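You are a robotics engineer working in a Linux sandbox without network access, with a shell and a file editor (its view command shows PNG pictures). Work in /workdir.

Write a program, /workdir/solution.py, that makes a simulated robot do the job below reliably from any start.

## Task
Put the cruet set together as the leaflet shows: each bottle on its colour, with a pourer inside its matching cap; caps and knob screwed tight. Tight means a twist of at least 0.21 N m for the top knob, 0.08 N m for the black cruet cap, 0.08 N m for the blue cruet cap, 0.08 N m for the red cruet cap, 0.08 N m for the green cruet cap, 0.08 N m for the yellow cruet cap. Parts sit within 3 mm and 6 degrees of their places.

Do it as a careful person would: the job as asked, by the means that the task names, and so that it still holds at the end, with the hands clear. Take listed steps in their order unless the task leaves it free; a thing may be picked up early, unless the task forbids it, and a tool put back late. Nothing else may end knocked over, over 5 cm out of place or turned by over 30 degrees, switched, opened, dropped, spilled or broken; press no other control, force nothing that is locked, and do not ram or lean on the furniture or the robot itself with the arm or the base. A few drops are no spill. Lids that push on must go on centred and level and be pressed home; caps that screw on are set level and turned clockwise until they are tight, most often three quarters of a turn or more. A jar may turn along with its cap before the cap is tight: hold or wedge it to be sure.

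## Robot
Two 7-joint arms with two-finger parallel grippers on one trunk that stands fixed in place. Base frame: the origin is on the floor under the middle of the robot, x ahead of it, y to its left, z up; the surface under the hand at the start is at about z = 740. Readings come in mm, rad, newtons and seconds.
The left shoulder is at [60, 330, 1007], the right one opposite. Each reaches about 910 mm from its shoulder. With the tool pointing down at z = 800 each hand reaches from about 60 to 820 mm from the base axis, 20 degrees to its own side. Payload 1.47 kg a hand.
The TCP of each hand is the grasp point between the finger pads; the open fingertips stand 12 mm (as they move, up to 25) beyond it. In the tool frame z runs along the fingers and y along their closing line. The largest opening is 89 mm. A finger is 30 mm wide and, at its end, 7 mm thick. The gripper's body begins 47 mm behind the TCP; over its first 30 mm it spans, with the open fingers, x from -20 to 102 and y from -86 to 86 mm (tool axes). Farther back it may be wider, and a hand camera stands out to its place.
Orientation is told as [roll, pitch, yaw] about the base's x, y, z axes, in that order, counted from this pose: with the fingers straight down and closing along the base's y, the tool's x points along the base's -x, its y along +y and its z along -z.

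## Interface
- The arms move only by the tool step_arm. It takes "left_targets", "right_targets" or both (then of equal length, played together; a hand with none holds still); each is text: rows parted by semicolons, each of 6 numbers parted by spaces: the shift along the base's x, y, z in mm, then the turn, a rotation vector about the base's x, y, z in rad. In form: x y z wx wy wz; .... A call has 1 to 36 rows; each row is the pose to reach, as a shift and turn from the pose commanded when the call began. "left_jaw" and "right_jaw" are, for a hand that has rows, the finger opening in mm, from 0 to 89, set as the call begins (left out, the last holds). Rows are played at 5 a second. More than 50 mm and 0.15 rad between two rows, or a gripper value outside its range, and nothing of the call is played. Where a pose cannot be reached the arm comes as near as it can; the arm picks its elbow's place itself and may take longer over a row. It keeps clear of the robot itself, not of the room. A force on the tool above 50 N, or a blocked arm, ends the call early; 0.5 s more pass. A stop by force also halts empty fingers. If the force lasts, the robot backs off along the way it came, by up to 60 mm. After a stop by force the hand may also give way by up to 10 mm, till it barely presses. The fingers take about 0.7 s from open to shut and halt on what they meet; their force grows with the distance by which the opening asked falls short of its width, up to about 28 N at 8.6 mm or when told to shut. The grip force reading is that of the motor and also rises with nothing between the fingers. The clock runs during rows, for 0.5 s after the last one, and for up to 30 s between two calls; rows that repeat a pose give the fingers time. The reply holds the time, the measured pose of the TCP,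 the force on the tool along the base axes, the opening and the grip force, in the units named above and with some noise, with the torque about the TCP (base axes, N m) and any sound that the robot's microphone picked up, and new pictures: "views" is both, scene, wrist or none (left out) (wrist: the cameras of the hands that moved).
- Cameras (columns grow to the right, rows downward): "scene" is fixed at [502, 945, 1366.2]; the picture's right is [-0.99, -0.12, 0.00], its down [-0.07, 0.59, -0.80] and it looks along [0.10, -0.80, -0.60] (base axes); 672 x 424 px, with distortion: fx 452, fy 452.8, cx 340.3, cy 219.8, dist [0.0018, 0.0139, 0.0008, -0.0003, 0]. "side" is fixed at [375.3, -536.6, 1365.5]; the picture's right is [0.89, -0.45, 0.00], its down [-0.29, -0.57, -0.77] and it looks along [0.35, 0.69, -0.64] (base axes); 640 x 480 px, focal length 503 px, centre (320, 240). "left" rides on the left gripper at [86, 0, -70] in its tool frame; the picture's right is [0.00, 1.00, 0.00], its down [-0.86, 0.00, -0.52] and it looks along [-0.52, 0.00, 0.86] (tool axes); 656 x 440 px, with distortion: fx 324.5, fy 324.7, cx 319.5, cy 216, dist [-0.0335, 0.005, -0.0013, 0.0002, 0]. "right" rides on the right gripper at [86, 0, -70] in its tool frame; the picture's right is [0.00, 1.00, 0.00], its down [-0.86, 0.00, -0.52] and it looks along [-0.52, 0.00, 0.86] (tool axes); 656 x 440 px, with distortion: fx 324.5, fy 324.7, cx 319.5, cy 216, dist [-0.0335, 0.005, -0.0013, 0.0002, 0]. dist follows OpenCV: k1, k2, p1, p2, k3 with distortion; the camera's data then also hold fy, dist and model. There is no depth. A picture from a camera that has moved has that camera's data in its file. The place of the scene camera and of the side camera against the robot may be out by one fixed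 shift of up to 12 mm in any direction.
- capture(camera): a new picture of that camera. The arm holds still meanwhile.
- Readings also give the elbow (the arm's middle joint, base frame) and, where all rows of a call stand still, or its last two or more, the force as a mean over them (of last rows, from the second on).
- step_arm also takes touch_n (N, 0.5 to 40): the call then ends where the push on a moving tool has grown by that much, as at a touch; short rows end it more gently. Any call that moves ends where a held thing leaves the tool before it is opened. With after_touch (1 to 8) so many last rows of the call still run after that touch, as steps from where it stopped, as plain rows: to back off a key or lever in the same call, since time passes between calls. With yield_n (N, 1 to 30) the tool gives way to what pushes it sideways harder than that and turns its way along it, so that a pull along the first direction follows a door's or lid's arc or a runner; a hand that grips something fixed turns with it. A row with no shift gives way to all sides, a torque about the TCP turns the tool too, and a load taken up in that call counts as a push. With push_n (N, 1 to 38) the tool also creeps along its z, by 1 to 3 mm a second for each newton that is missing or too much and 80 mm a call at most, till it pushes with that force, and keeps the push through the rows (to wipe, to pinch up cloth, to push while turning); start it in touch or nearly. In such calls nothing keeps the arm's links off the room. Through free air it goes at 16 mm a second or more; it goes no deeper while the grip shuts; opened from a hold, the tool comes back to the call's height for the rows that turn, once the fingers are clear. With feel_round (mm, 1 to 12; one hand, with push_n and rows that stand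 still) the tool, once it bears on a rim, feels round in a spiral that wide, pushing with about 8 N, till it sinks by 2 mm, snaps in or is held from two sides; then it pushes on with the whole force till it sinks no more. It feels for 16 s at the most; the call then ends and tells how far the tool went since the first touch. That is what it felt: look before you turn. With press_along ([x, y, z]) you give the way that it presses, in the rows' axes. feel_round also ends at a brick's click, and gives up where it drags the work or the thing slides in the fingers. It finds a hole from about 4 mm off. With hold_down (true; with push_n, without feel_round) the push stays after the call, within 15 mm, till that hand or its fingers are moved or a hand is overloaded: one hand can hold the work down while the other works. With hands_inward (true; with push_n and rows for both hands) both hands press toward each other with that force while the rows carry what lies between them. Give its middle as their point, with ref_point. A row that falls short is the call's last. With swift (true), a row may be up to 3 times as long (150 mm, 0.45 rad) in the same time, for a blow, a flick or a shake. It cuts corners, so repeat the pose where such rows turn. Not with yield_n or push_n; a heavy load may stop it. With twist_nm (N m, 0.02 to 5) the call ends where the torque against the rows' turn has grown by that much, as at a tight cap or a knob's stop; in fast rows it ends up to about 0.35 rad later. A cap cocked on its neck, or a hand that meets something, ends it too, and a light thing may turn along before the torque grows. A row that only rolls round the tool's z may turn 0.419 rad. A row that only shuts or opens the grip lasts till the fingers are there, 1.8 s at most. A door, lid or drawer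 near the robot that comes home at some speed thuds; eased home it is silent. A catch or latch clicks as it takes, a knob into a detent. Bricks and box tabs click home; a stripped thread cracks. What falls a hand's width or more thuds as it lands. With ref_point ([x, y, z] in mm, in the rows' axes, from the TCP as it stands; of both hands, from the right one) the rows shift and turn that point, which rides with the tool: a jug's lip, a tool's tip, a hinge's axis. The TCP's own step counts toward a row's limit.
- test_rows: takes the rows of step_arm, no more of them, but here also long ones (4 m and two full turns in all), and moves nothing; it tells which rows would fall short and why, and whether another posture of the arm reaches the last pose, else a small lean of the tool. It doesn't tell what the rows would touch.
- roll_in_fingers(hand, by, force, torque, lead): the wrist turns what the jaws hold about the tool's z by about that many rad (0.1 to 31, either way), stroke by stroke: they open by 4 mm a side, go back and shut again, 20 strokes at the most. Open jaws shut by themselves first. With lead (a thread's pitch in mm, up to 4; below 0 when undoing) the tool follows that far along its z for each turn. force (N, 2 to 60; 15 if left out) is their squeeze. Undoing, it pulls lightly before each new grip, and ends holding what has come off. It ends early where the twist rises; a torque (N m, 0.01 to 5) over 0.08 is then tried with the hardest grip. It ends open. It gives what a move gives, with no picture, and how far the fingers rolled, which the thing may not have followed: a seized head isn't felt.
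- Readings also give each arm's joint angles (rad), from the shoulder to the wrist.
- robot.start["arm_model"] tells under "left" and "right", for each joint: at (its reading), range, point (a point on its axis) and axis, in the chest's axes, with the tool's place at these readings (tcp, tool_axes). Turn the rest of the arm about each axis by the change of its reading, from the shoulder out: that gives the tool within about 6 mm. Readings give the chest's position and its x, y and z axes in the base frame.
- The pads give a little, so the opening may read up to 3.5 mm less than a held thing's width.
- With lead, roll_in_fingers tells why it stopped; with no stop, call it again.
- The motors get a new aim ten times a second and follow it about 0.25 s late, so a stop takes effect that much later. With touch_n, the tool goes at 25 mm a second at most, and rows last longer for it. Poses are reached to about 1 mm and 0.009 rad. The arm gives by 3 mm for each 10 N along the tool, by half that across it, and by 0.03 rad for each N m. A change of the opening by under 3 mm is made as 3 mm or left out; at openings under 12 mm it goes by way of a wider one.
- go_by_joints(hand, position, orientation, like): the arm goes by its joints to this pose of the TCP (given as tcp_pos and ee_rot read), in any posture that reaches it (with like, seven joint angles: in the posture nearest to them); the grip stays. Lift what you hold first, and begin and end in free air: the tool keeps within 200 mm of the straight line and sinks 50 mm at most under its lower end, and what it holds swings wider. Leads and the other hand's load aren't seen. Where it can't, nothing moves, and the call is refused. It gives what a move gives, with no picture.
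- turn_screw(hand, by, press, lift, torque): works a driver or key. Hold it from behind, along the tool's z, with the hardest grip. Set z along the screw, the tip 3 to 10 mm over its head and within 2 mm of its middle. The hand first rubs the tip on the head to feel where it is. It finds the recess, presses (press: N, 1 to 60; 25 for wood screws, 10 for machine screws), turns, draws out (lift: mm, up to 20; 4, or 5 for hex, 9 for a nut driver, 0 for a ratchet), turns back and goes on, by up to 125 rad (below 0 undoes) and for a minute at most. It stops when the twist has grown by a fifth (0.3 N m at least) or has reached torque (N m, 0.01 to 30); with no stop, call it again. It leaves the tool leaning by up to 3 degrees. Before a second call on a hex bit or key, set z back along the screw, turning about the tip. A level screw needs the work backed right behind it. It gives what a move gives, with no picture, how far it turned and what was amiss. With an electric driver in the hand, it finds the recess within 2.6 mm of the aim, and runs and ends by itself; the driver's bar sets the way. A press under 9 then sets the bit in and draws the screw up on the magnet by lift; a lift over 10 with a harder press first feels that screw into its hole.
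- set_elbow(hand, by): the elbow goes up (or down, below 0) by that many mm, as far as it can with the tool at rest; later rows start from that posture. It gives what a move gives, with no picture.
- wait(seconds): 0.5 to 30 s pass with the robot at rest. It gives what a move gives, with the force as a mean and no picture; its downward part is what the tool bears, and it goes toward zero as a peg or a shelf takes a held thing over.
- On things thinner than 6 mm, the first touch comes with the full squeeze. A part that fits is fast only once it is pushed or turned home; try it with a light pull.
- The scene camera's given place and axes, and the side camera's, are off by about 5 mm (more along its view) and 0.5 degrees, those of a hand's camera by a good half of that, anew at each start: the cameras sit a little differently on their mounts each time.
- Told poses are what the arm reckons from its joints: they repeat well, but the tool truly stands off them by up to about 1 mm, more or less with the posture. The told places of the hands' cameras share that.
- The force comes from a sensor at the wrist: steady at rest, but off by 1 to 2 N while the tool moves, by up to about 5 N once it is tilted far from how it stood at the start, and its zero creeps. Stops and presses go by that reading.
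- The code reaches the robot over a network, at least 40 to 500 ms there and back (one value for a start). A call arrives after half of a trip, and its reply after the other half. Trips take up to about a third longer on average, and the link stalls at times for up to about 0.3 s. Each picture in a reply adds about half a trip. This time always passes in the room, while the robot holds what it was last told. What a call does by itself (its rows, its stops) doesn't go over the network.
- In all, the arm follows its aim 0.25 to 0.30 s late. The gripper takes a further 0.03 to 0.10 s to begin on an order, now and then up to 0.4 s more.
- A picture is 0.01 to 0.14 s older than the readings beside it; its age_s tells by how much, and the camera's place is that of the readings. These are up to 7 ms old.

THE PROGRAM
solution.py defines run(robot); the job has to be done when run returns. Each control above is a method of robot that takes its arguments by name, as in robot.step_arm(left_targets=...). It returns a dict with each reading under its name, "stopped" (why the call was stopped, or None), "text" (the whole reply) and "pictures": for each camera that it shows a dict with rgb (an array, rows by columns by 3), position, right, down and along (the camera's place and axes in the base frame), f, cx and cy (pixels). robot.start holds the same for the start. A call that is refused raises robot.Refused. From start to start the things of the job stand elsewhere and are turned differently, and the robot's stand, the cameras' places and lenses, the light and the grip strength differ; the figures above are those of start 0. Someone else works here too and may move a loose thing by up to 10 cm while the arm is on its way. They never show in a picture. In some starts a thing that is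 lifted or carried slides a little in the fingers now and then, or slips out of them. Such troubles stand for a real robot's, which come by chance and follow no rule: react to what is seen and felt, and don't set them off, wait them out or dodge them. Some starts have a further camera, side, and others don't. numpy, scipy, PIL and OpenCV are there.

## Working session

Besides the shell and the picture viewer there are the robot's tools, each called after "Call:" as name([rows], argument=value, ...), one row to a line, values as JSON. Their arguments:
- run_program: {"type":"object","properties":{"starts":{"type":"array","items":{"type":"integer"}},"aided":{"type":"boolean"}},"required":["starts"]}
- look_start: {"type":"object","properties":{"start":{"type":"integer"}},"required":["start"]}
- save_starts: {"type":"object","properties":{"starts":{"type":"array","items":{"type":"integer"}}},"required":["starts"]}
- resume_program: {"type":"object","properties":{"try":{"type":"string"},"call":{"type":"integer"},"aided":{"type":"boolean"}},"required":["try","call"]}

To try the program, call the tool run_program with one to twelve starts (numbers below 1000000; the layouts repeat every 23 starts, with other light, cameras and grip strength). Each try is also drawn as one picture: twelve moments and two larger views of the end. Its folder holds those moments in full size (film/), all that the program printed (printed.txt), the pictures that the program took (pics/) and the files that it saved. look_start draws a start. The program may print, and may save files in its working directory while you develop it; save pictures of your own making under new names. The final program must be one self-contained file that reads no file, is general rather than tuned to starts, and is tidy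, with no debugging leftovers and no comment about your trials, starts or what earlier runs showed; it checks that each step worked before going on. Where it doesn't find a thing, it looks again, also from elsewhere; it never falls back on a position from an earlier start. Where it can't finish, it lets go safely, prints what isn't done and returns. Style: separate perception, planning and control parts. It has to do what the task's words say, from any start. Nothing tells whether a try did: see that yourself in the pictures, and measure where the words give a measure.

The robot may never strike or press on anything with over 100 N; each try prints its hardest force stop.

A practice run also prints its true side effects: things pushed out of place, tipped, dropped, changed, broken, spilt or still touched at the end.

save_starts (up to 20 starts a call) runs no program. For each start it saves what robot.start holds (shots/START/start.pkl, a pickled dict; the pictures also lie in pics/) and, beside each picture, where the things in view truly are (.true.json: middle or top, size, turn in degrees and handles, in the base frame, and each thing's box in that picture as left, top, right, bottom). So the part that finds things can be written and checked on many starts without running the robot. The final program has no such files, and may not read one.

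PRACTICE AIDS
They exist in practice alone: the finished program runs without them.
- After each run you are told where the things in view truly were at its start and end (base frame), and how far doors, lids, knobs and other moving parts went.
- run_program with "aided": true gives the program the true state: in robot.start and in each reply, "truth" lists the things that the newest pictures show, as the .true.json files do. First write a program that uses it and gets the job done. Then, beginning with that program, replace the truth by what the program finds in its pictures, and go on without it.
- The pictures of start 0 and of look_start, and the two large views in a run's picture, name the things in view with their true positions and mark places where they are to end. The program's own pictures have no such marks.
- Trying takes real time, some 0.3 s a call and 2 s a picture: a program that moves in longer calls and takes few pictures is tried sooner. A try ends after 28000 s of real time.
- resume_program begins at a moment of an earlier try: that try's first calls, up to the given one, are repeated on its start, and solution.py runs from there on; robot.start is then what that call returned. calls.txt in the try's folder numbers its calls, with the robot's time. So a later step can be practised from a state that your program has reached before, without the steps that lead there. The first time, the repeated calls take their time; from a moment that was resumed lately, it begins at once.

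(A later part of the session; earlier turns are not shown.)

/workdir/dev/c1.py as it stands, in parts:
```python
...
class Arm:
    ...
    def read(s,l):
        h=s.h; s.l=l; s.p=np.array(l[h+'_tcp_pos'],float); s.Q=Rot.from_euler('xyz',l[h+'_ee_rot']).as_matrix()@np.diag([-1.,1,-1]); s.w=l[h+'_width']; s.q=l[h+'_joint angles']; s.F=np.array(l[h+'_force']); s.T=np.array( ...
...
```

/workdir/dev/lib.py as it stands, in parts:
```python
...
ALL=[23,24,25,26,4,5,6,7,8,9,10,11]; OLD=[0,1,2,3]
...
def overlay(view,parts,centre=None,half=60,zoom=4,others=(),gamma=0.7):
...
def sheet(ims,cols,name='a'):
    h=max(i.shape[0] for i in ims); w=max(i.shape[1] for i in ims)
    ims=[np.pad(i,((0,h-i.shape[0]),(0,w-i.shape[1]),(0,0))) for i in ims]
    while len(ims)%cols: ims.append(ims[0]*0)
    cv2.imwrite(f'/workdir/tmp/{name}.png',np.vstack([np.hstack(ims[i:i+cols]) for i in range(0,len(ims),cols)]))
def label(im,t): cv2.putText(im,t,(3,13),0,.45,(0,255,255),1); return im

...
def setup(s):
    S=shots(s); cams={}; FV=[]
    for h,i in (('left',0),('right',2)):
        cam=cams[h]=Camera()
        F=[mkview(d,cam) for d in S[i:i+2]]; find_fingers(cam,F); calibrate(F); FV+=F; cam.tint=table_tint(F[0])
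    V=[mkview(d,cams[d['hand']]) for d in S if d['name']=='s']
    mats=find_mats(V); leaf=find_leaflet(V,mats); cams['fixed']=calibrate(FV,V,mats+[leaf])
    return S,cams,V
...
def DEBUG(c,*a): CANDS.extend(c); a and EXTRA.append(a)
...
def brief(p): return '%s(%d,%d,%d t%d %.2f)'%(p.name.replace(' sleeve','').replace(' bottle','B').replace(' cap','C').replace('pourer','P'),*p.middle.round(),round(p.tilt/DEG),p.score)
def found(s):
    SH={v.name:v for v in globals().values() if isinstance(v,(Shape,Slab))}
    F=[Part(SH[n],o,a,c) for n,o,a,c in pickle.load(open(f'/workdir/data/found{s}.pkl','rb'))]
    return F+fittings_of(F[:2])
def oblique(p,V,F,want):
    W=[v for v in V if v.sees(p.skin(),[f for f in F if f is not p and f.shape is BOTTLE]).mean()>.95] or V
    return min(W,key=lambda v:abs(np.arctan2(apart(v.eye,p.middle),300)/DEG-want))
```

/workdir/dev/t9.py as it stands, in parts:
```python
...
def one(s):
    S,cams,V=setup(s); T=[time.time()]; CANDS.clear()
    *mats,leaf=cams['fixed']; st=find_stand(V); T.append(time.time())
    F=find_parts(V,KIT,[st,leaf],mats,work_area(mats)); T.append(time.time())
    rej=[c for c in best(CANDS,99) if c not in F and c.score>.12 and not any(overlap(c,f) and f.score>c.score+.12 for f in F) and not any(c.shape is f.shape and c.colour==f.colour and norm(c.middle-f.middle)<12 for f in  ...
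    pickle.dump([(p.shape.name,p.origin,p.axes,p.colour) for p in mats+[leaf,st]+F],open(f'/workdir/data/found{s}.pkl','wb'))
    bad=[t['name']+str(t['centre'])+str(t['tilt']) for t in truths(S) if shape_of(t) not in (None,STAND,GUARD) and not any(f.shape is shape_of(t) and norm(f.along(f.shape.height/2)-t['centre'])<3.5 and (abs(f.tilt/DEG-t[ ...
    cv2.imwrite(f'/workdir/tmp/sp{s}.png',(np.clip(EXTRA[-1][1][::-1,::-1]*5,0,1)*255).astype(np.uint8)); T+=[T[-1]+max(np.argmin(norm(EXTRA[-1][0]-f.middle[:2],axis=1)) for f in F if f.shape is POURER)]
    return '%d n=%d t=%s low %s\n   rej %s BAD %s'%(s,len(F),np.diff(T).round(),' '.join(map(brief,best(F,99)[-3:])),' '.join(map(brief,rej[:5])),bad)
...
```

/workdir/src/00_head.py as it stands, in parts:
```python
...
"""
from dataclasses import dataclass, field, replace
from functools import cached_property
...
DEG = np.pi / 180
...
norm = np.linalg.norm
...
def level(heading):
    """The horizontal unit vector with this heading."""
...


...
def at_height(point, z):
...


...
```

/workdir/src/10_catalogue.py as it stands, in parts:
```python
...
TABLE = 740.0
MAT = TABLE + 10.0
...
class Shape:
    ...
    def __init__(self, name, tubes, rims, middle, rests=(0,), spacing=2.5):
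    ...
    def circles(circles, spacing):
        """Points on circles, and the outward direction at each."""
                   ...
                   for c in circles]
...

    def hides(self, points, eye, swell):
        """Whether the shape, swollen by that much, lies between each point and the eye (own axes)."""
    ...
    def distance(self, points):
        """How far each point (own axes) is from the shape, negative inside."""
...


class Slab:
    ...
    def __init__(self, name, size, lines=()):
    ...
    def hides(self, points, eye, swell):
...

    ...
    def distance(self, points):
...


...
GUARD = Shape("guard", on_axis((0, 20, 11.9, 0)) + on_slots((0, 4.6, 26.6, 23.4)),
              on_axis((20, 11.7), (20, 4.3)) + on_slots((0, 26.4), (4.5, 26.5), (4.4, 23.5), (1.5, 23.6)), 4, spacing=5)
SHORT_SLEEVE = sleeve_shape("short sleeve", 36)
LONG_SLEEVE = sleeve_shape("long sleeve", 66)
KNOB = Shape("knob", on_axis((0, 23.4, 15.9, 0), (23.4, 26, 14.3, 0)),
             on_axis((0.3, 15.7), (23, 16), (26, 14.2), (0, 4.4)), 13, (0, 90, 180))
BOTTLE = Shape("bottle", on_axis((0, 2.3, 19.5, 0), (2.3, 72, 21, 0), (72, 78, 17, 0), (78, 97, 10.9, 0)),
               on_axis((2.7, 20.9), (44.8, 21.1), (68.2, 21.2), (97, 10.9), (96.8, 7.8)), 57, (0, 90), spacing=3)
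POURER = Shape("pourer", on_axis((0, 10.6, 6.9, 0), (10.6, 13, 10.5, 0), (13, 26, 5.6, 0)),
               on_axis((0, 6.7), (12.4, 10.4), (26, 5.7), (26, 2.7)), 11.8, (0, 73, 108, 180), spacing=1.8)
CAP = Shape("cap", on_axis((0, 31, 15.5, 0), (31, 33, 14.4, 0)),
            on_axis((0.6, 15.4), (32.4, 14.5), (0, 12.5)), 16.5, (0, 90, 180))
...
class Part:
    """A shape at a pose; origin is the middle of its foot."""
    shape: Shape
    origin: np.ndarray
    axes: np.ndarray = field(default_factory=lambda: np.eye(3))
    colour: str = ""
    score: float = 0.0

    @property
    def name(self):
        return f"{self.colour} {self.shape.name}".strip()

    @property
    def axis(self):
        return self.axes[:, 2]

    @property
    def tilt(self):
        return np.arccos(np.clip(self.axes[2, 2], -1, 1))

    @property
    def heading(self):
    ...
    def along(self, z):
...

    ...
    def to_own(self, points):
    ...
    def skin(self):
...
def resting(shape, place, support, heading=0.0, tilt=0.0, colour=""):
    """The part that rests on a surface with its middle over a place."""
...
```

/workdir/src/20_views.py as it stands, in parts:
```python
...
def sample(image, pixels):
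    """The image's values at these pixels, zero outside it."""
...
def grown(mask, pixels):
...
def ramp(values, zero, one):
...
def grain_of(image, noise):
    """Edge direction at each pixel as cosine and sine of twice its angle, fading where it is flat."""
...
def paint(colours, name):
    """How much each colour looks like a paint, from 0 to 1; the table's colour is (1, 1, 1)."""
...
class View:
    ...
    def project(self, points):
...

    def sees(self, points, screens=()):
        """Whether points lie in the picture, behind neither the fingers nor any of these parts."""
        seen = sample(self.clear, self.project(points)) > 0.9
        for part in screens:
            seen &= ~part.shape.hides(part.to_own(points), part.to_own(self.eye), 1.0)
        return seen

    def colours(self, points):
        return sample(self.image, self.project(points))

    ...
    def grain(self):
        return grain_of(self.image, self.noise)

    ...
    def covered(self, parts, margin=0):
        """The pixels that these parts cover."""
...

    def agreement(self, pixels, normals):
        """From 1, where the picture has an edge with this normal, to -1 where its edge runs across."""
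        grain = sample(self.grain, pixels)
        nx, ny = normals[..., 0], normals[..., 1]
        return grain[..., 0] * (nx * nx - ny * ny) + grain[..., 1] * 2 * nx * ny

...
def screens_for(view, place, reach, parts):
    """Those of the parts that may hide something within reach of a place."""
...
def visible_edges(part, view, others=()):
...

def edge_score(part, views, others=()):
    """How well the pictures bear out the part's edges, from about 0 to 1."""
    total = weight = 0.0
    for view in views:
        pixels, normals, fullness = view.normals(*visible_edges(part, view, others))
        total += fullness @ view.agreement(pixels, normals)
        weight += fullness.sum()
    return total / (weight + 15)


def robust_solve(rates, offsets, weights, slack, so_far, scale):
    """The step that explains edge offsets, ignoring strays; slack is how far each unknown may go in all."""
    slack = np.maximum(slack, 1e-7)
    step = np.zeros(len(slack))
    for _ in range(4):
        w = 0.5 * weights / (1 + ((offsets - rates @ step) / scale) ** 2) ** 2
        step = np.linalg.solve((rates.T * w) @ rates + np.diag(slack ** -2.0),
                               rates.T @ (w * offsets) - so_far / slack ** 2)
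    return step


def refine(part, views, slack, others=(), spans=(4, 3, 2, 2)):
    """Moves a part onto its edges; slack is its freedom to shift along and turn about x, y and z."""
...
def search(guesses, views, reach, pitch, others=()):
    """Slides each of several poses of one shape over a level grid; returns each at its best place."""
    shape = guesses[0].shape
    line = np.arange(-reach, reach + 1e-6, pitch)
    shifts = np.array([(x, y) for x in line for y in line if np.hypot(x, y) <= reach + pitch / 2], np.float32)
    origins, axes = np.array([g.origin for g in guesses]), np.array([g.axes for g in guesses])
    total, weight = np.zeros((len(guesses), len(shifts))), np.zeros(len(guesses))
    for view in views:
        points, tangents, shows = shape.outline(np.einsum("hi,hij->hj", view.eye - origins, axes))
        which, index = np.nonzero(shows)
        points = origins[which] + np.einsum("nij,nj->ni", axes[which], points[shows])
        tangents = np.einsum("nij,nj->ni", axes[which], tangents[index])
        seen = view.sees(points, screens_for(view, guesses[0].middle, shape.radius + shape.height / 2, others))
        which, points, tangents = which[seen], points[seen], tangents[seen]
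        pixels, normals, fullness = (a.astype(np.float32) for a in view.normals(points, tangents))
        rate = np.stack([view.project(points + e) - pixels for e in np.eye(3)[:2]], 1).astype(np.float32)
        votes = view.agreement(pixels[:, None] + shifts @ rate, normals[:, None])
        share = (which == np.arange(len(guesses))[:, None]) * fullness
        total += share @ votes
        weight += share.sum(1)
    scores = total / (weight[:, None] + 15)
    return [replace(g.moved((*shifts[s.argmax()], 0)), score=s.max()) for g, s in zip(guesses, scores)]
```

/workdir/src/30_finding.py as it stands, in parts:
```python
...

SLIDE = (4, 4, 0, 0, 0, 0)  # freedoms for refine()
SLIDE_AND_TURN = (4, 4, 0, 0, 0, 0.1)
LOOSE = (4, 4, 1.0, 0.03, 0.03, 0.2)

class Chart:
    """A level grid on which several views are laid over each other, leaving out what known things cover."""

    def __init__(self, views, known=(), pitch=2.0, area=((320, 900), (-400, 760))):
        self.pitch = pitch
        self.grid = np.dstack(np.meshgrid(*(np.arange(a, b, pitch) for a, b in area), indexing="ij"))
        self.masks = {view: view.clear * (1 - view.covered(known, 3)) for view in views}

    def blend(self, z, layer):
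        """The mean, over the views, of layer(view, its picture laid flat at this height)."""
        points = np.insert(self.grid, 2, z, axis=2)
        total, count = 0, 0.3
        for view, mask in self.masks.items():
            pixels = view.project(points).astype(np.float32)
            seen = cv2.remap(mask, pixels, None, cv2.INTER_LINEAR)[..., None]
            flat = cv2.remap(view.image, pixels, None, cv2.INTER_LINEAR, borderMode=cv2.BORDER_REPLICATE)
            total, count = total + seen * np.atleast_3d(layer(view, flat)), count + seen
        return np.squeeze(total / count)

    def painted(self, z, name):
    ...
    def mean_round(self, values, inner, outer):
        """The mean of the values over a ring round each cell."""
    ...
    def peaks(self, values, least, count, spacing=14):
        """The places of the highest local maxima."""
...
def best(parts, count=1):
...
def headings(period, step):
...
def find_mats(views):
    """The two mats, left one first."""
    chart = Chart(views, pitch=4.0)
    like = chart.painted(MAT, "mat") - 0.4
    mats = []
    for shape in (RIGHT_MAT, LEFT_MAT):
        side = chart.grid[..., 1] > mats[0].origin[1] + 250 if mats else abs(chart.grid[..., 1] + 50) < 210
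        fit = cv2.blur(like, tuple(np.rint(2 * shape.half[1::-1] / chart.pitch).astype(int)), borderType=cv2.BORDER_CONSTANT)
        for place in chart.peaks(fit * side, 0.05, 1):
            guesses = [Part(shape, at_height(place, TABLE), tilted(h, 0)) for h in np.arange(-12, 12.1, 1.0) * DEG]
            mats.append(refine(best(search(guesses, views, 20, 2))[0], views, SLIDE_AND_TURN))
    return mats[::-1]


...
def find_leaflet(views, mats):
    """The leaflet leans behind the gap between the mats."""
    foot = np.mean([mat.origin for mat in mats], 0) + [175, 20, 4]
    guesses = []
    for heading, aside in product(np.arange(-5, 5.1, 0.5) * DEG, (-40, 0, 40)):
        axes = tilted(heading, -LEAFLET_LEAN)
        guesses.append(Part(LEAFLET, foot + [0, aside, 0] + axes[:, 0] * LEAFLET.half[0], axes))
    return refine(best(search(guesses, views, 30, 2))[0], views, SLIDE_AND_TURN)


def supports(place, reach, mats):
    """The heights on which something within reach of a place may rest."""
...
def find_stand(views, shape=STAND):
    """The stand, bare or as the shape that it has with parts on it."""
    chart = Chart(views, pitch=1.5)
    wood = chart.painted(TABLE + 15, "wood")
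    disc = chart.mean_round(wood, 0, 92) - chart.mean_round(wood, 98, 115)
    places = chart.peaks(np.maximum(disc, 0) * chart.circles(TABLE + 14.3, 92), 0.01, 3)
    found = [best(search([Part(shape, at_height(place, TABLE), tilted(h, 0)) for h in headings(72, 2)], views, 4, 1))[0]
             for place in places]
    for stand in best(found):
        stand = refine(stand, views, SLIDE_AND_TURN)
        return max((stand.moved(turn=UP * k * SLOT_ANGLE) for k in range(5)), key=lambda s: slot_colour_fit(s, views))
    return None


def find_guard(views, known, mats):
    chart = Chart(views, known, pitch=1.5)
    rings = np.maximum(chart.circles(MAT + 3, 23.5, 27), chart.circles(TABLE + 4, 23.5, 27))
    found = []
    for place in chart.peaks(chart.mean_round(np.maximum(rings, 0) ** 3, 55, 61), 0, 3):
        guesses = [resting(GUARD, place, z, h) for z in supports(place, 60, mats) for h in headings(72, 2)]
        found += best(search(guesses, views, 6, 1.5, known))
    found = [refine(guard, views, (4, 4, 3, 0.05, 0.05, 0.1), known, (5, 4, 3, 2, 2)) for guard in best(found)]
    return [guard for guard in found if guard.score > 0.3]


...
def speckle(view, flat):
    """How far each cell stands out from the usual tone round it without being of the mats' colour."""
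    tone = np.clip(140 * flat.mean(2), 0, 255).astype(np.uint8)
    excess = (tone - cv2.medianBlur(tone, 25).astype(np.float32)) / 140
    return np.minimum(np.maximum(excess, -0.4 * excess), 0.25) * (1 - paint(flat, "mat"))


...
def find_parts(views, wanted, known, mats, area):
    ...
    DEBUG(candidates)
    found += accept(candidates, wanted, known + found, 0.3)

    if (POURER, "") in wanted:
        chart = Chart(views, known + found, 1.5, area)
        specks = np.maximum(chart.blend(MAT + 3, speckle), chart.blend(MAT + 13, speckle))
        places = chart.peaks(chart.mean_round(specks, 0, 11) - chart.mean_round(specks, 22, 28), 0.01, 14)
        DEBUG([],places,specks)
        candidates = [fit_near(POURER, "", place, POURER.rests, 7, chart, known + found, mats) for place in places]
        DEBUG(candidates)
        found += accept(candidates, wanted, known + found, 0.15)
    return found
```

View /workdir/tmp/a.png

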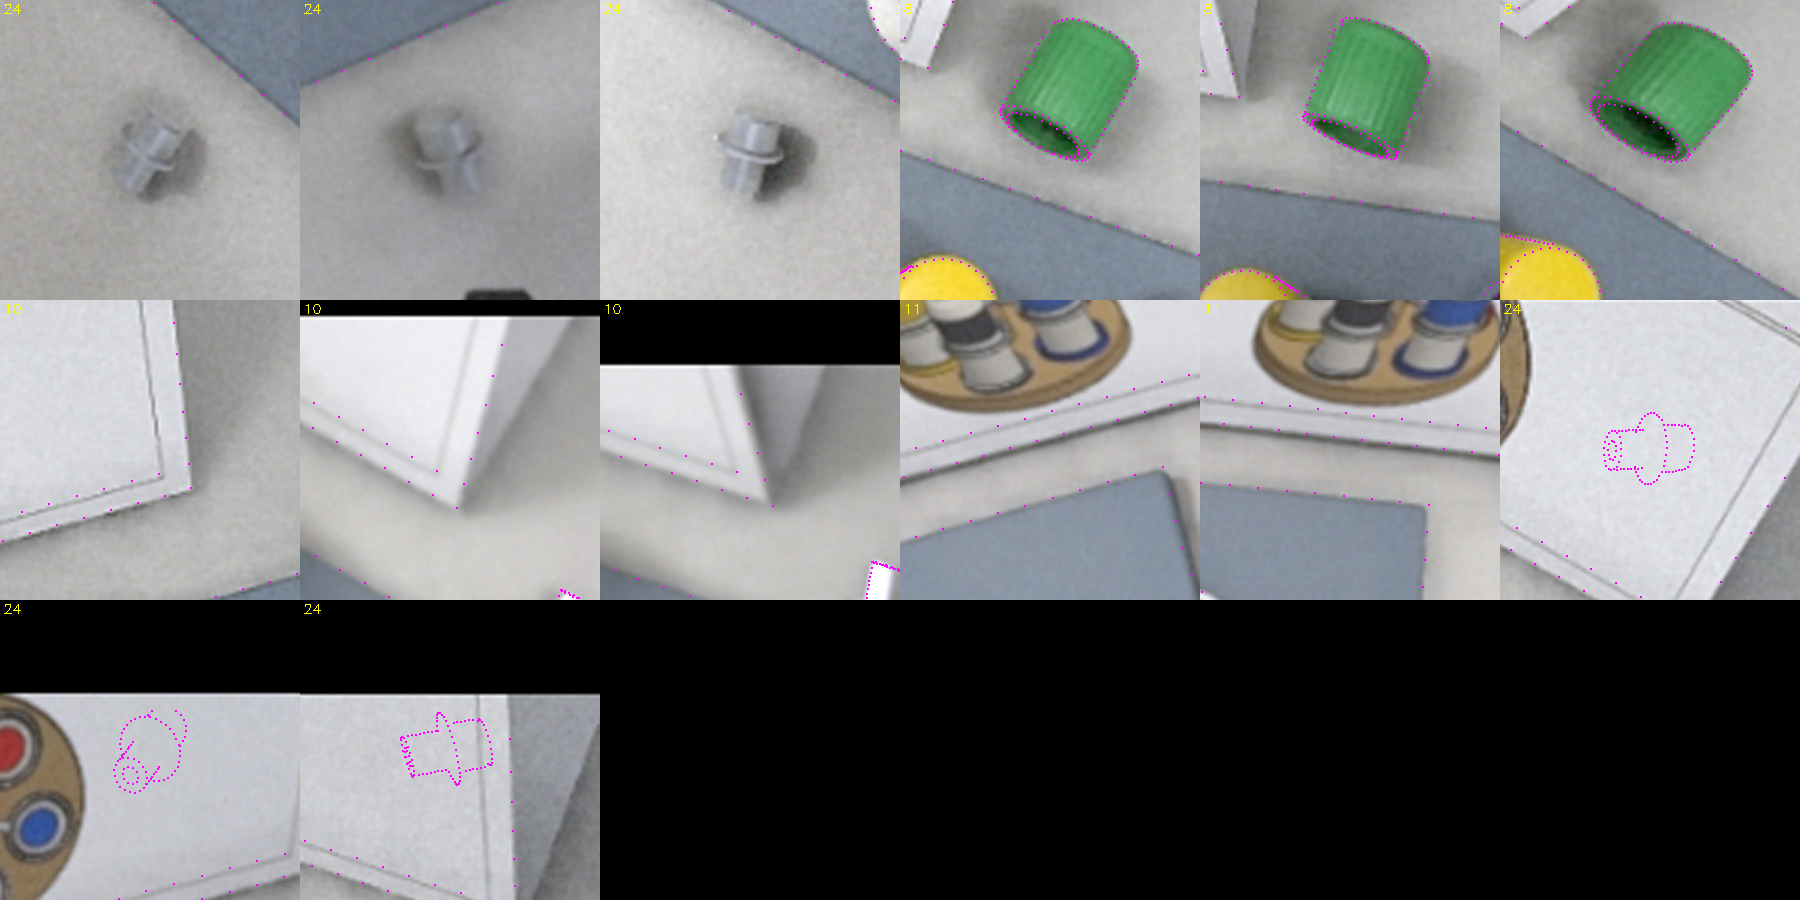

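```bash
cd /workdir && python - <<'E'
p='src/20_views.py'; s=open(p).read()
s=s.replace("return total / (weight + 15)","return total / evidence(part.shape, weight)").replace("total / (weight[:, None] + 15)","total / evidence(shape, weight[:, None])")
s=s.replace('''def edge_score(''','''def evidence(shape, weight):
    """The weight by which a score is divided: a small visible piece of a shape cannot score high."""
    return np.maximum(weight, 0.7 * len(shape.rim_points)) + 10


def edge_score(''')
open(p,'w').write(s)
p='src/30_finding.py'; s=open(p).read()
s=s.replace("[175, 20, 4]","[180, 25, 4]").replace("(-40, 0, 40))","(-60, -20, 20, 60))").replace("POURER.rests, 7,","POURER.rests, 13,")
s=s.replace('''    tone = np.clip(140 * flat.mean(2), 0, 255).astype(np.uint8)
    excess = (tone - cv2.medianBlur(tone, 25).astype(np.float32)) / 140
    return np.minimum(np.maximum(excess, -0.4 * excess), 0.25) * (1 - paint(flat, "mat"))
''','''    colours = np.clip(160 * cv2.blur(flat, (2, 2)), 0, 255).astype(np.uint8)
    excess = (colours - cv2.medianBlur(colours, 25).astype(np.float32)) / 160
    grey, blue = excess.mean(2), cv2.blur(excess[..., 2] - excess[..., 0], (3, 3))
    return np.minimum(np.maximum(grey, -0.4 * grey) + np.maximum(blue, 0), 0.25) * (1 - paint(flat, "mat"))
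''')
s=s.replace("SLIDE = (4, 4, 0, 0, 0, 0)  #","SLIDE = (4, 4, 0, 0, 0, 0)  #").replace("LOOSE = (4, 4, 1.0, 0.03, 0.03, 0.2)","LOOSE = (4, 4, 0.5, 0.02, 0.02, 0.2)")
open(p,'w').write(s)
E
export OMP_NUM_THREADS=1 OPENBLAS_NUM_THREADS=1; sed -i 's/c.score>.12 and/c.score>.17 and/' dev/t9.py; time python dev/t9.py 2>&1 | tail -30
cat > dev/t12.py <<'E'
exec(open('/workdir/dev/lib.py').read())
ims=[]
for s in ALL:
    S,cams,V=setup(s); F=found(s)
    for p in F[4:]:
        if p.tilt>.08 and p.shape is not GUARD:
            v=oblique(p,V,F,25); h=65 if p.shape is BOTTLE else 33; ims.append(label(overlay(v,[p],p.along(p.shape.height/2),h,120/h),'%d %s'%(s,brief(p)[:-6])))
sheet(ims,8)
E
python dev/t12.py
```

```text
23 n=19 t=[ 2. 12.  8.] low P(762,-102,762 t1 0.42) P(797,-63,750 t73 0.31) P(749,-162,762 t1 0.30)
   rej P(769,27,760 t73 0.22) P(449,-195,750 t108 0.21) BAD []
24 n=19 t=[ 2. 13. 13.] low P(528,-85,762 t1 0.49) P(683,-117,762 t0 0.39) P(432,30,750 t108 0.22)
   rej long(547,626,773 t0 0.26) P(621,349,750 t73 0.22) P(555,617,760 t108 0.20) P(541,617,760 t108 0.20) P(765,-92,751 t107 0.19) BAD ['pourer[429.0, 36.0, 750.0]108']
25 n=19 t=[ 2. 12.  7.] low P(710,-66,763 t0 0.48) P(435,-30,750 t73 0.31) P(804,-3,751 t107 0.31)
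   rej long(456,637,773 t0 0.41) BAD []
26 n=19 t=[ 2. 12.  6.] low P(623,-74,762 t1 0.50) P(674,-121,762 t1 0.49) P(609,-197,762 t0 0.49)
   rej long(564,602,749 t90 0.31) P(590,287,750 t108 0.21) P(749,-180,750 t73 0.20) BAD []
4 n=19 t=[ 2. 13.  9.] low P(590,-107,762 t1 0.49) P(709,-147,761 t1 0.45) P(743,-209,761 t1 0.42)
   rej long(629,515,749 t90 0.32) long(629,515,749 t90 0.32) P(526,98,750 t73 0.21) BAD []
5 n=19 t=[ 2. 13.  7.] low P(573,-75,762 t1 0.55) P(761,37,762 t0 0.53) P(487,32,762 t0 0.48)
   rej long(503,494,783 t0 0.33) P(575,624,761 t108 0.29) P(753,-128,750 t108 0.27) P(563,624,761 t108 0.26) P(555,191,750 t73 0.26) BAD []
6 n=19 t=[ 2. 12.  5.] low P(769,-141,762 t0 0.44) P(585,-236,762 t0 0.43) P(793,-189,762 t1 0.39)
   rej long(673,305,784 t0 0.34) P(601,23,750 t108 0.31) P(835,-286,750 t108 0.23) P(503,-298,760 t108 0.23) blackC(696,-96,766 t90 0.20) BAD []
7 n=19 t=[ 2. 12.  4.] low P(648,-85,762 t0 0.58) P(747,-81,762 t1 0.56) P(753,-18,762 t1 0.55)
   rej P(611,278,751 t73 0.43) P(640,285,750 t108 0.30) P(645,566,751 t73 0.23) P(750,-183,750 t73 0.23) P(523,-237,754 t180 0.18) BAD []
8 n=19 t=[ 2. 12.  6.] low P(531,-245,761 t0 0.50) P(779,-169,750 t107 0.46) P(634,-297,761 t1 0.46)
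   rej blackC(510,275,765 t1 0.66) P(557,-288,761 t0 0.46) P(572,185,750 t73 0.35) P(516,469,760 t108 0.21) P(609,17,750 t108 0.19) BAD ['pourer[557.0, -288.0, 763.0]0']
9 n=19 t=[ 2. 13.  4.] low P(553,-74,762 t0 0.52) P(635,-78,762 t1 0.50) P(627,-116,762 t0 0.47)
   rej long(632,473,784 t1 0.36) P(666,566,750 t108 0.21) P(634,285,750 t108 0.21) P(654,569,760 t108 0.20) P(831,-177,750 t108 0.18) BAD []
10 n=19 t=[ 2. 14.  5.] low P(724,28,762 t0 0.52) P(468,85,762 t0 0.49) P(778,54,750 t73 0.41)
   rej P(486,665,760 t108 0.22) P(665,661,760 t108 0.21) P(494,337,750 t73 0.17) BAD []
11 n=19 t=[ 2. 13.  6.] low P(666,-220,763 t0 0.45) P(705,-237,762 t1 0.43) P(812,-237,762 t1 0.41)
   rej long(676,455,783 t1 0.35) P(831,256,750 t109 0.33) P(826,327,760 t109 0.30) P(729,193,750 t108 0.23) BAD []
real	1m35.804s
user	3m4.717s
sys	0m4.559s
```

View /workdir/tmp/a.png

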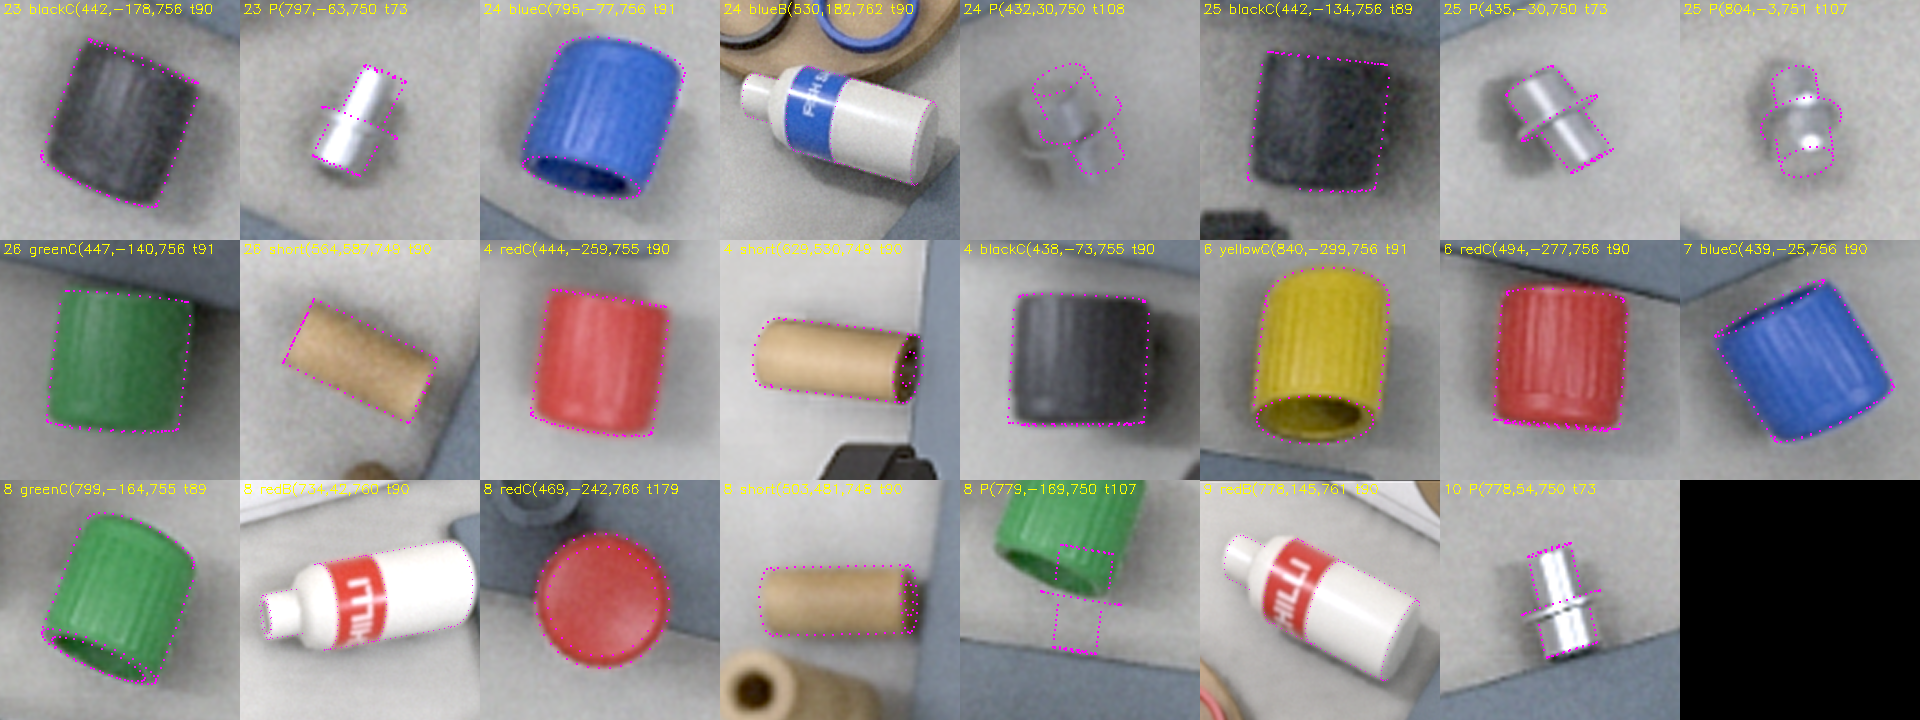

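```bash
cd /workdir && python - <<'E'
p='src/00_head.py'; s=open(p).read()
s=s.replace("from dataclasses","from copy import copy\nfrom dataclasses")
open(p,'w').write(s)
p='src/20_views.py'; s=open(p).read()
s=s.replace('''    def agreement(''','''    def without(self, parts, mats=()):
        """This view less what these parts cover and less the mats' edges."""
        rest = copy(self)
        rest.clear = self.clear * (1 - self.covered(parts, 3))
        cover = self.covered(mats)
        rest.grain = self.grain * (rest.clear * (1 - grown(cover, 3) * grown(1 - cover, 3)))[..., None]
        return rest

    def agreement(''')
open(p,'w').write(s)
p='src/30_finding.py'; s=open(p).read()
s=s.replace("laid over each other, leaving out what known things cover.","laid over each other.")
s=s.replace("def __init__(self, views, known=(), pitch=2.0,","def __init__(self, views, pitch,").replace("        self.pitch = pitch\n","        self.views, self.pitch = views, pitch\n")
s=s.replace("        self.masks = {view: view.clear * (1 - view.covered(known, 3)) for view in views}\n","")
s=s.replace("for view, mask in self.masks.items():","for view in self.views:").replace("cv2.remap(mask, pixels","cv2.remap(view.clear, pixels")
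s=s.replace("Chart(views, pitch=4.0)","Chart(views, 4.0)").replace("Chart(views, pitch=1.5)","Chart(views, 1.5)")
a=s.index('def find_guard'); 
s=s[:a]+'''def find_guard(views, mats, area):
    chart = Chart(views, 1.5, area)
    rings = np.maximum(chart.circles(MAT + 3, 23.5, 26.5), chart.circles(TABLE + 4, 23.5, 26.5))
    found = []
    for place in chart.peaks(chart.mean_round(np.maximum(rings, 0) ** 3, 55, 61), 0, 3):
        guesses = [resting(GUARD, place, z, h) for z in supports(place, 60, mats) for h in headings(72, 2)]
        found += best(search(guesses, views, 6, 1.5))
    return [refine(guard, views, (4, 4, 3, 0.05, 0.05, 0.1), (), (5, 4, 3, 2, 2)) for guard in best(found)]


def band_share(bottle, colour, views, others=()):
    """The share of a bottle's band that shows in a colour."""
    outward = level(headings(360, 15)) @ bottle.axes.T
    colours = [np.zeros((3, 3))]
    for view in views:
        ray = view.eye - bottle.middle
        facing = outward[outward @ ray > 21 + 0.25 * norm(ray)]
        points = np.vstack([bottle.along(z) + 21 * facing for z in (49, 57, 64)])
        colours.append(view.colours(points[view.sees(points, screens_for(view, bottle.middle, 25, others))]))
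    return paint(np.vstack(colours).astype(np.float32), colour).mean()


def paint_fit(part, name, views):
    """The shares of a part's silhouette and of its surroundings that show in a paint."""
    sums = np.zeros((2, 2))
    for view in views:
        inside = view.covered([part])
        for i, region in enumerate((inside, grown(inside, 7) - grown(inside, 2))):
            colours = view.image[region * view.clear > 0]
            sums[i] += (paint(colours, name).sum(), len(colours)) if len(colours) else (0, 0)
    return sums[:, 0] / (sums[:, 1] + 100)


def mouth_fit(cap, views):
    """Above zero if the cap's open end shows dark inside its rim and its closed end does not."""
    outward = level(headings(360, 15)) @ cap.axes.T
    total, weight = 0.0, 0.2
    for view, (end, sign) in product(views, ((cap.origin, 1), (cap.top, -1))):
        facing = sign * cap.axis @ (end - view.eye) / norm(end - view.eye) - 0.15
        if facing > 0 and view.sees(end + 13 * outward).mean() > 0.7:
            inside, rim = (np.median(view.colours(end + radius * outward).mean(1)) + 0.03 for radius in (8, 13.5))
            total, weight = total + facing * sign * np.clip(np.log(rim / inside) - 0.12, -0.15, 0.15), weight + facing
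    return total / weight


def likeness(part, views):
    """How well edges and paint together bear out a part."""
    if part.shape is BOTTLE:
        fit = min(1.0, 2 * band_share(part, part.colour, views))
    elif part.shape is POURER:
        fit = 1 - paint_fit(part, "mat", views)[0]
    else:
        fill, spill = paint_fit(part, paint_of(part.shape, part.colour), views)
        fit = (fill - spill) * (0.85 + 1.5 * mouth_fit(part, views) if part.shape is CAP else 1)
    return part.score * np.sqrt(max(fit, 0)) * (0.9 if part.tilt > 150 * DEG else 1)


def paint_of(shape, colour):
    return colour or {KNOB: "black", POURER: "pale"}.get(shape, "wood")


def fit_near(shape, colour, place, reach, views, mats):
    """The best pose of a shape that rests near a place."""
    views = [view for view in views if view.sees(at_height(place, MAT + 10) + 20 * level(headings(360, 90))).any()]
    found = []
    for tilt, support in product(shape.rests, supports(place, reach + 8, mats)):
        turns = headings(360, min(20, 500 / shape.height)) if np.sin(tilt) > 0.1 else [0.0]
        found += best(search([resting(shape, place, support, h, tilt, colour) for h in turns], views, reach, 1.5), 2)
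    found = [refine(part, views, LOOSE, (), (3, 2, 2)) for part in best(found, 4)]
    return best([replace(part, score=likeness(part, views)) for part in found])[0]


def speckle(view, flat):
    """How far each cell stands out from the usual colour round it, as steel does."""
    colours = np.clip(160 * cv2.blur(flat, (2, 2)), 0, 255).astype(np.uint8)
    excess = (colours - cv2.medianBlur(colours, 25).astype(np.float32)) / 160
    grey, blue = excess.mean(2), cv2.blur(excess[..., 2] - excess[..., 0], (3, 3))
    return np.minimum(np.maximum(grey, -0.4 * grey) + np.maximum(blue, 0), 0.25) * (1 - paint(flat, "mat"))


def find_upright_bottles(views, wanted, area):
    chart, found = Chart(views, 1.5, area), []
    for support in (TABLE, MAT):
        for place in chart.peaks(chart.circles(support + BOTTLE.height, 7.8, 11), 0.15, 8):
            bottle = refine(resting(BOTTLE, place, support), views, LOOSE, (), (3, 2, 2))
            found += [replace(bottle, colour=colour) for _, colour in wanted]
    return [replace(bottle, score=likeness(bottle, views)) for bottle in found]


def find_painted(views, wanted, mats, area):
    chart, found = Chart(views, 2.0, area), []
    for name in {paint_of(*kind) for kind in wanted}:
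        height, size = (4, 10) if name == "wood" else (11, 16)
        blobs = chart.painted(MAT + height, name)
        places = chart.peaks(chart.mean_round(blobs, 0, size) - chart.mean_round(blobs, 36, 42), 0.2, 4)
        found += [fit_near(shape, colour, place, 22 if shape is LONG_SLEEVE else 12, views, mats)
                  for place, (shape, colour) in product(places, wanted) if paint_of(shape, colour) == name]
    return found


def find_pourers(views, mats, area):
    chart = Chart(views, 1.5, area)
    specks = np.maximum(chart.blend(MAT + 3, speckle), chart.blend(MAT + 13, speckle))
    places = chart.peaks(chart.mean_round(specks, 0, 11) - chart.mean_round(specks, 22, 28), 0.005, 20)
    return [fit_near(POURER, "", place, 12, views, mats) for place in places]


def work_area(mats):
    """The part of the table that is searched for parts."""
    left, right = (mat.origin for mat in mats)
    return (max(300, right[0] - 340), right[0] + 290), (right[1] - 305, left[1] + 330)


def overlap(a, b):
    return min(a.shape.distance(a.to_own(b.skin())).min(), b.shape.distance(b.to_own(a.middle))) < -4


def find_parts(views, wanted, known, mats, area):
    """Finds loose parts, the big ones first; wanted lists (shape, colour), known what else stands there."""
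    stages = [({GUARD}, 0.3, lambda rest, kinds: find_guard(rest, mats, area)),
              ({BOTTLE}, 0.35, lambda rest, kinds: find_upright_bottles(views, kinds, area)),
              ({BOTTLE, CAP, KNOB, SHORT_SLEEVE, LONG_SLEEVE}, 0.3, lambda rest, kinds: find_painted(rest, kinds, mats, area)),
              ({POURER}, 0.15, lambda rest, kinds: find_pourers(rest, mats, area))]
    wanted, found = list(wanted), []
    for shapes, least, finder in stages:
        kinds = {kind for kind in wanted if kind[0] in shapes}
        candidates = finder([view.without(known + found, mats) for view in views], kinds) if kinds else []
        DEBUG(candidates)
        for part in best(candidates, len(candidates)):
            if part.score > least and part.kind in wanted and not any(overlap(part, other) for other in known + found):
                wanted.remove(part.kind)
                found.append(part)
    return found


'''
open(p,'w').write(s)
p='src/10_catalogue.py'; s=open(p).read()
s=s.replace('''    @property
    def axis(self):''','''    @property
    def kind(self):
        return self.shape, self.colour

    @property
    def axis(self):''')
open(p,'w').write(s)
p='dev/t9.py'; s=open(p).read()
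s='\n'.join(l for l in s.split('\n') if 'EXTRA' not in l)
open(p,'w').write(s)
E
export OMP_NUM_THREADS=1 OPENBLAS_NUM_THREADS=1; time python dev/t9.py 2>&1 | tail -30
```

```text
23 n=19 t=[ 2. 11.] low P(762,-102,762 t1 0.34) P(797,-63,750 t73 0.31) P(749,-162,762 t1 0.29)
   rej P(593,146,750 t108 0.34) P(450,-194,754 t180 0.22) P(887,406,750 t108 0.21) P(638,313,750 t73 0.20) P(748,-19,760 t108 0.18) BAD []
24 n=19 t=[ 2. 12.] low P(596,-20,762 t1 0.49) P(841,43,750 t108 0.43) P(683,-117,762 t1 0.39)
   rej P(827,28,750 t73 0.39) P(428,24,750 t107 0.24) P(632,180,750 t73 0.24) long(547,626,773 t0 0.23) P(618,355,750 t108 0.22) BAD ['pourer[429.0, 36.0, 750.0]108']
25 n=19 t=[ 2. 11.] low P(710,-66,763 t0 0.48) P(804,-2,751 t108 0.32) P(435,-30,750 t73 0.32)
   rej long(456,637,773 t0 0.41) P(599,343,750 t108 0.20) P(778,120,760 t73 0.20) BAD []
26 n=19 t=[ 2. 10.] low P(623,-74,762 t1 0.50) P(674,-121,762 t1 0.49) P(609,-197,762 t0 0.48)
   rej P(848,45,750 t109 0.41) P(595,288,750 t108 0.33) long(564,602,749 t90 0.31) P(549,581,750 t74 0.30) P(629,127,750 t108 0.27) BAD []
4 n=19 t=[ 2. 11.] low P(709,-147,761 t1 0.45) P(458,-137,752 t1 0.45) P(743,-209,761 t1 0.41)
   rej long(629,515,749 t90 0.31) long(629,515,749 t90 0.31) P(614,73,752 t0 0.28) P(593,245,750 t108 0.26) P(531,96,750 t108 0.26) BAD []
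5 n=19 t=[ 2. 12.] low P(573,-75,762 t1 0.55) P(487,32,762 t0 0.47) P(762,37,762 t0 0.42)
   rej P(550,200,750 t108 0.46) long(503,494,783 t0 0.33) P(518,249,750 t108 0.32) P(542,313,750 t108 0.25) P(631,349,750 t108 0.23) BAD []
6 n=19 t=[ 2. 10.] low P(769,-141,762 t0 0.44) P(585,-236,762 t0 0.43) P(793,-189,762 t1 0.40)
   rej P(540,23,750 t108 0.39) P(835,-286,750 t108 0.36) long(673,305,784 t0 0.35) P(485,85,750 t108 0.31) P(484,122,750 t108 0.28) BAD []
7 n=19 t=[ 2. 11.] low P(648,-85,762 t0 0.58) P(747,-81,762 t1 0.55) P(753,-18,762 t1 0.43)
   rej P(562,154,752 t0 0.30) P(613,281,750 t108 0.27) P(659,116,750 t73 0.25) P(638,287,750 t73 0.24) P(521,-234,750 t108 0.17) BAD []
8 n=19 t=[ 2. 10.] low blackC(481,-134,766 t1 0.45) redC(469,-242,766 t179 0.45) P(634,-297,761 t1 0.45)
   rej long(506,467,749 t91 0.27) P(505,58,750 t108 0.27) P(781,-163,760 t108 0.24) P(604,10,750 t108 0.22) P(782,250,760 t108 0.18) BAD []
9 n=19 t=[ 2. 12.] low P(553,-74,762 t0 0.52) P(635,-78,762 t1 0.50) P(627,-116,762 t0 0.47)
   rej P(570,146,750 t108 0.45) long(632,473,783 t1 0.42) P(604,283,750 t73 0.27) P(757,85,750 t73 0.26) P(633,293,750 t108 0.18) BAD []
10 n=19 t=[ 2. 12.] low P(475,-1,763 t0 0.46) P(468,85,762 t0 0.37) P(784,53,750 t108 0.27)
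   rej P(811,112,750 t108 0.26) P(667,654,760 t73 0.23) P(761,-49,750 t108 0.22) P(617,230,750 t108 0.22) P(623,677,750 t73 0.21) BAD ['pourer[779.0, 53.0, 751.0]75']
11 n=19 t=[ 2. 10.] low P(666,-220,763 t0 0.45) P(705,-237,762 t1 0.43) P(812,-237,762 t1 0.38)
   rej P(672,27,750 t73 0.31) long(676,455,783 t0 0.30) P(689,18,754 t180 0.24) P(767,-320,750 t73 0.21) P(513,-138,751 t73 0.21) BAD []
real	1m26.982s
user	2m45.659s
sys	0m5.456s
```

```bash
cd /workdir && python - <<'E'
p='src/20_views.py'; s=open(p).read()
a=s.index('def evidence('); b=s.index('def robust_solve')
s=s[:a]+'''def edge_score(part, views, others=()):
    """How well the pictures bear out the part's edges, from about 0 to 1."""
    total = weight = 0.0
    for view in views:
        pixels, normals, fullness = view.normals(*visible_edges(part, view, others))
        total += fullness @ view.agreement(pixels, normals)
        weight += fullness.sum()
    return total / (weight + 10)


'''+s[b:]
s=s.replace("total / evidence(shape, weight[:, None])","total / (weight[:, None] + 10)")
s=s.replace("return grain_of(self.image, self.noise)","return grain_of(self.image, self.noise) * self.clear[..., None]")
s=s.replace('''        seen = view.sees(points, screens_for(view, guesses[0].middle, shape.radius + shape.height / 2, others))
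''','''        seen = ~view.screened(points, screens_for(view, guesses[0].middle, shape.radius + shape.height / 2, others))
''')
a=s.index('    def sees('); b=s.index('    def colours')
s=s[:a]+'''    def screened(self, points, parts):
        hidden = np.zeros(points.shape[:-1], bool)
        for part in parts:
            hidden |= part.shape.hides(part.to_own(points), part.to_own(self.eye), 1.0)
        return hidden

    def sees(self, points, screens=()):
        """Whether points lie in the picture, behind neither the fingers nor any of these parts."""
        return (sample(self.clear, self.project(points)) > 0.9) & ~self.screened(points, screens)

'''+s[b:]
open(p,'w').write(s)
p='src/30_finding.py'; s=open(p).read()
s=s.replace('''    return part.score * np.sqrt(max(fit, 0)) * (0.9 if part.tilt > 150 * DEG else 1)''','''    in_sight = ramp(max((view.sees(part.skin()).mean() for view in views), default=0), 0.3, 0.75)
    return part.score * np.sqrt(max(fit, 0)) * in_sight * (0.85 if part.tilt > 150 * DEG else 1)''')
s=s.replace('''    elif part.shape is POURER:
        fit = 1 - paint_fit(part, "mat", views)[0]''','''    elif part.shape is POURER:
        fit = 1 - paint_fit(part, "mat", views)[0]''')
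open(p,'w').write(s)
E
export OMP_NUM_THREADS=1 OPENBLAS_NUM_THREADS=1; time python dev/t9.py 2>&1 | tail -30
```

```text
23 n=19 t=[ 3. 12.] low P(762,-102,762 t1 0.34) P(797,-63,750 t73 0.31) P(749,-162,762 t1 0.29)
   rej P(887,406,750 t108 0.23) BAD []
24 n=19 t=[ 3. 14.] low P(596,-20,762 t1 0.49) P(841,43,750 t108 0.42) P(683,-117,762 t1 0.39)
   rej P(428,24,750 t107 0.24) P(840,18,751 t73 0.23) long(547,626,773 t0 0.23) BAD ['pourer[429.0, 36.0, 750.0]108']
25 n=19 t=[ 2. 12.] low P(710,-66,763 t0 0.48) P(804,-2,751 t108 0.32) P(435,-30,750 t73 0.32)
   rej long(456,637,773 t0 0.41) BAD []
26 n=19 t=[ 2. 11.] low P(623,-74,762 t1 0.50) P(674,-121,762 t1 0.49) P(609,-197,762 t0 0.48)
   rej P(848,45,750 t109 0.41) long(564,602,749 t90 0.31) P(816,5,750 t108 0.25) BAD []
4 n=19 t=[ 2. 12.] low P(709,-147,761 t1 0.45) P(458,-137,752 t1 0.45) P(743,-209,761 t1 0.41)
   rej long(629,515,749 t90 0.31) long(629,515,749 t90 0.31) BAD []
5 n=19 t=[ 2. 12.] low P(573,-75,762 t1 0.55) P(487,32,762 t0 0.47) P(762,37,762 t0 0.42)
   rej long(503,494,783 t0 0.33) knob(696,57,766 t90 0.18) blackC(699,58,765 t90 0.18) BAD []
6 n=19 t=[ 2. 12.] low P(769,-141,762 t0 0.44) P(585,-236,762 t0 0.43) P(793,-189,762 t1 0.40)
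   rej long(673,305,784 t0 0.35) P(662,473,750 t73 0.22) P(707,468,751 t73 0.19) BAD []
7 n=19 t=[ 2. 13.] low P(648,-85,762 t0 0.58) P(747,-81,762 t1 0.55) P(753,-18,762 t1 0.43)
   rej P(521,-234,750 t108 0.17) P(878,465,750 t73 0.17) BAD []
8 n=19 t=[ 2. 12.] low P(557,-288,761 t0 0.46) blackC(481,-134,766 t1 0.45) P(634,-297,761 t1 0.45)
   rej long(506,467,749 t89 0.27) BAD []
9 n=19 t=[ 2. 13.] low P(553,-74,762 t0 0.52) P(635,-78,762 t1 0.50) P(627,-116,762 t0 0.47)
   rej long(632,473,783 t1 0.42) P(757,85,750 t73 0.26) P(801,-231,750 t108 0.18) BAD []
10 n=19 t=[ 2. 14.] low P(475,-1,763 t0 0.46) P(468,85,762 t0 0.37) P(784,53,750 t108 0.27)
   rej P(667,654,760 t73 0.21) P(615,666,760 t108 0.19) P(487,343,750 t108 0.18) P(826,107,750 t73 0.17) BAD ['pourer[779.0, 53.0, 751.0]75']
11 n=19 t=[ 2. 12.] low P(666,-220,763 t0 0.45) P(705,-237,762 t1 0.42) P(812,-237,762 t1 0.38)
   rej long(676,455,783 t0 0.30) BAD []
real	2m9.397s
user	3m59.401s
sys	0m15.285s
```

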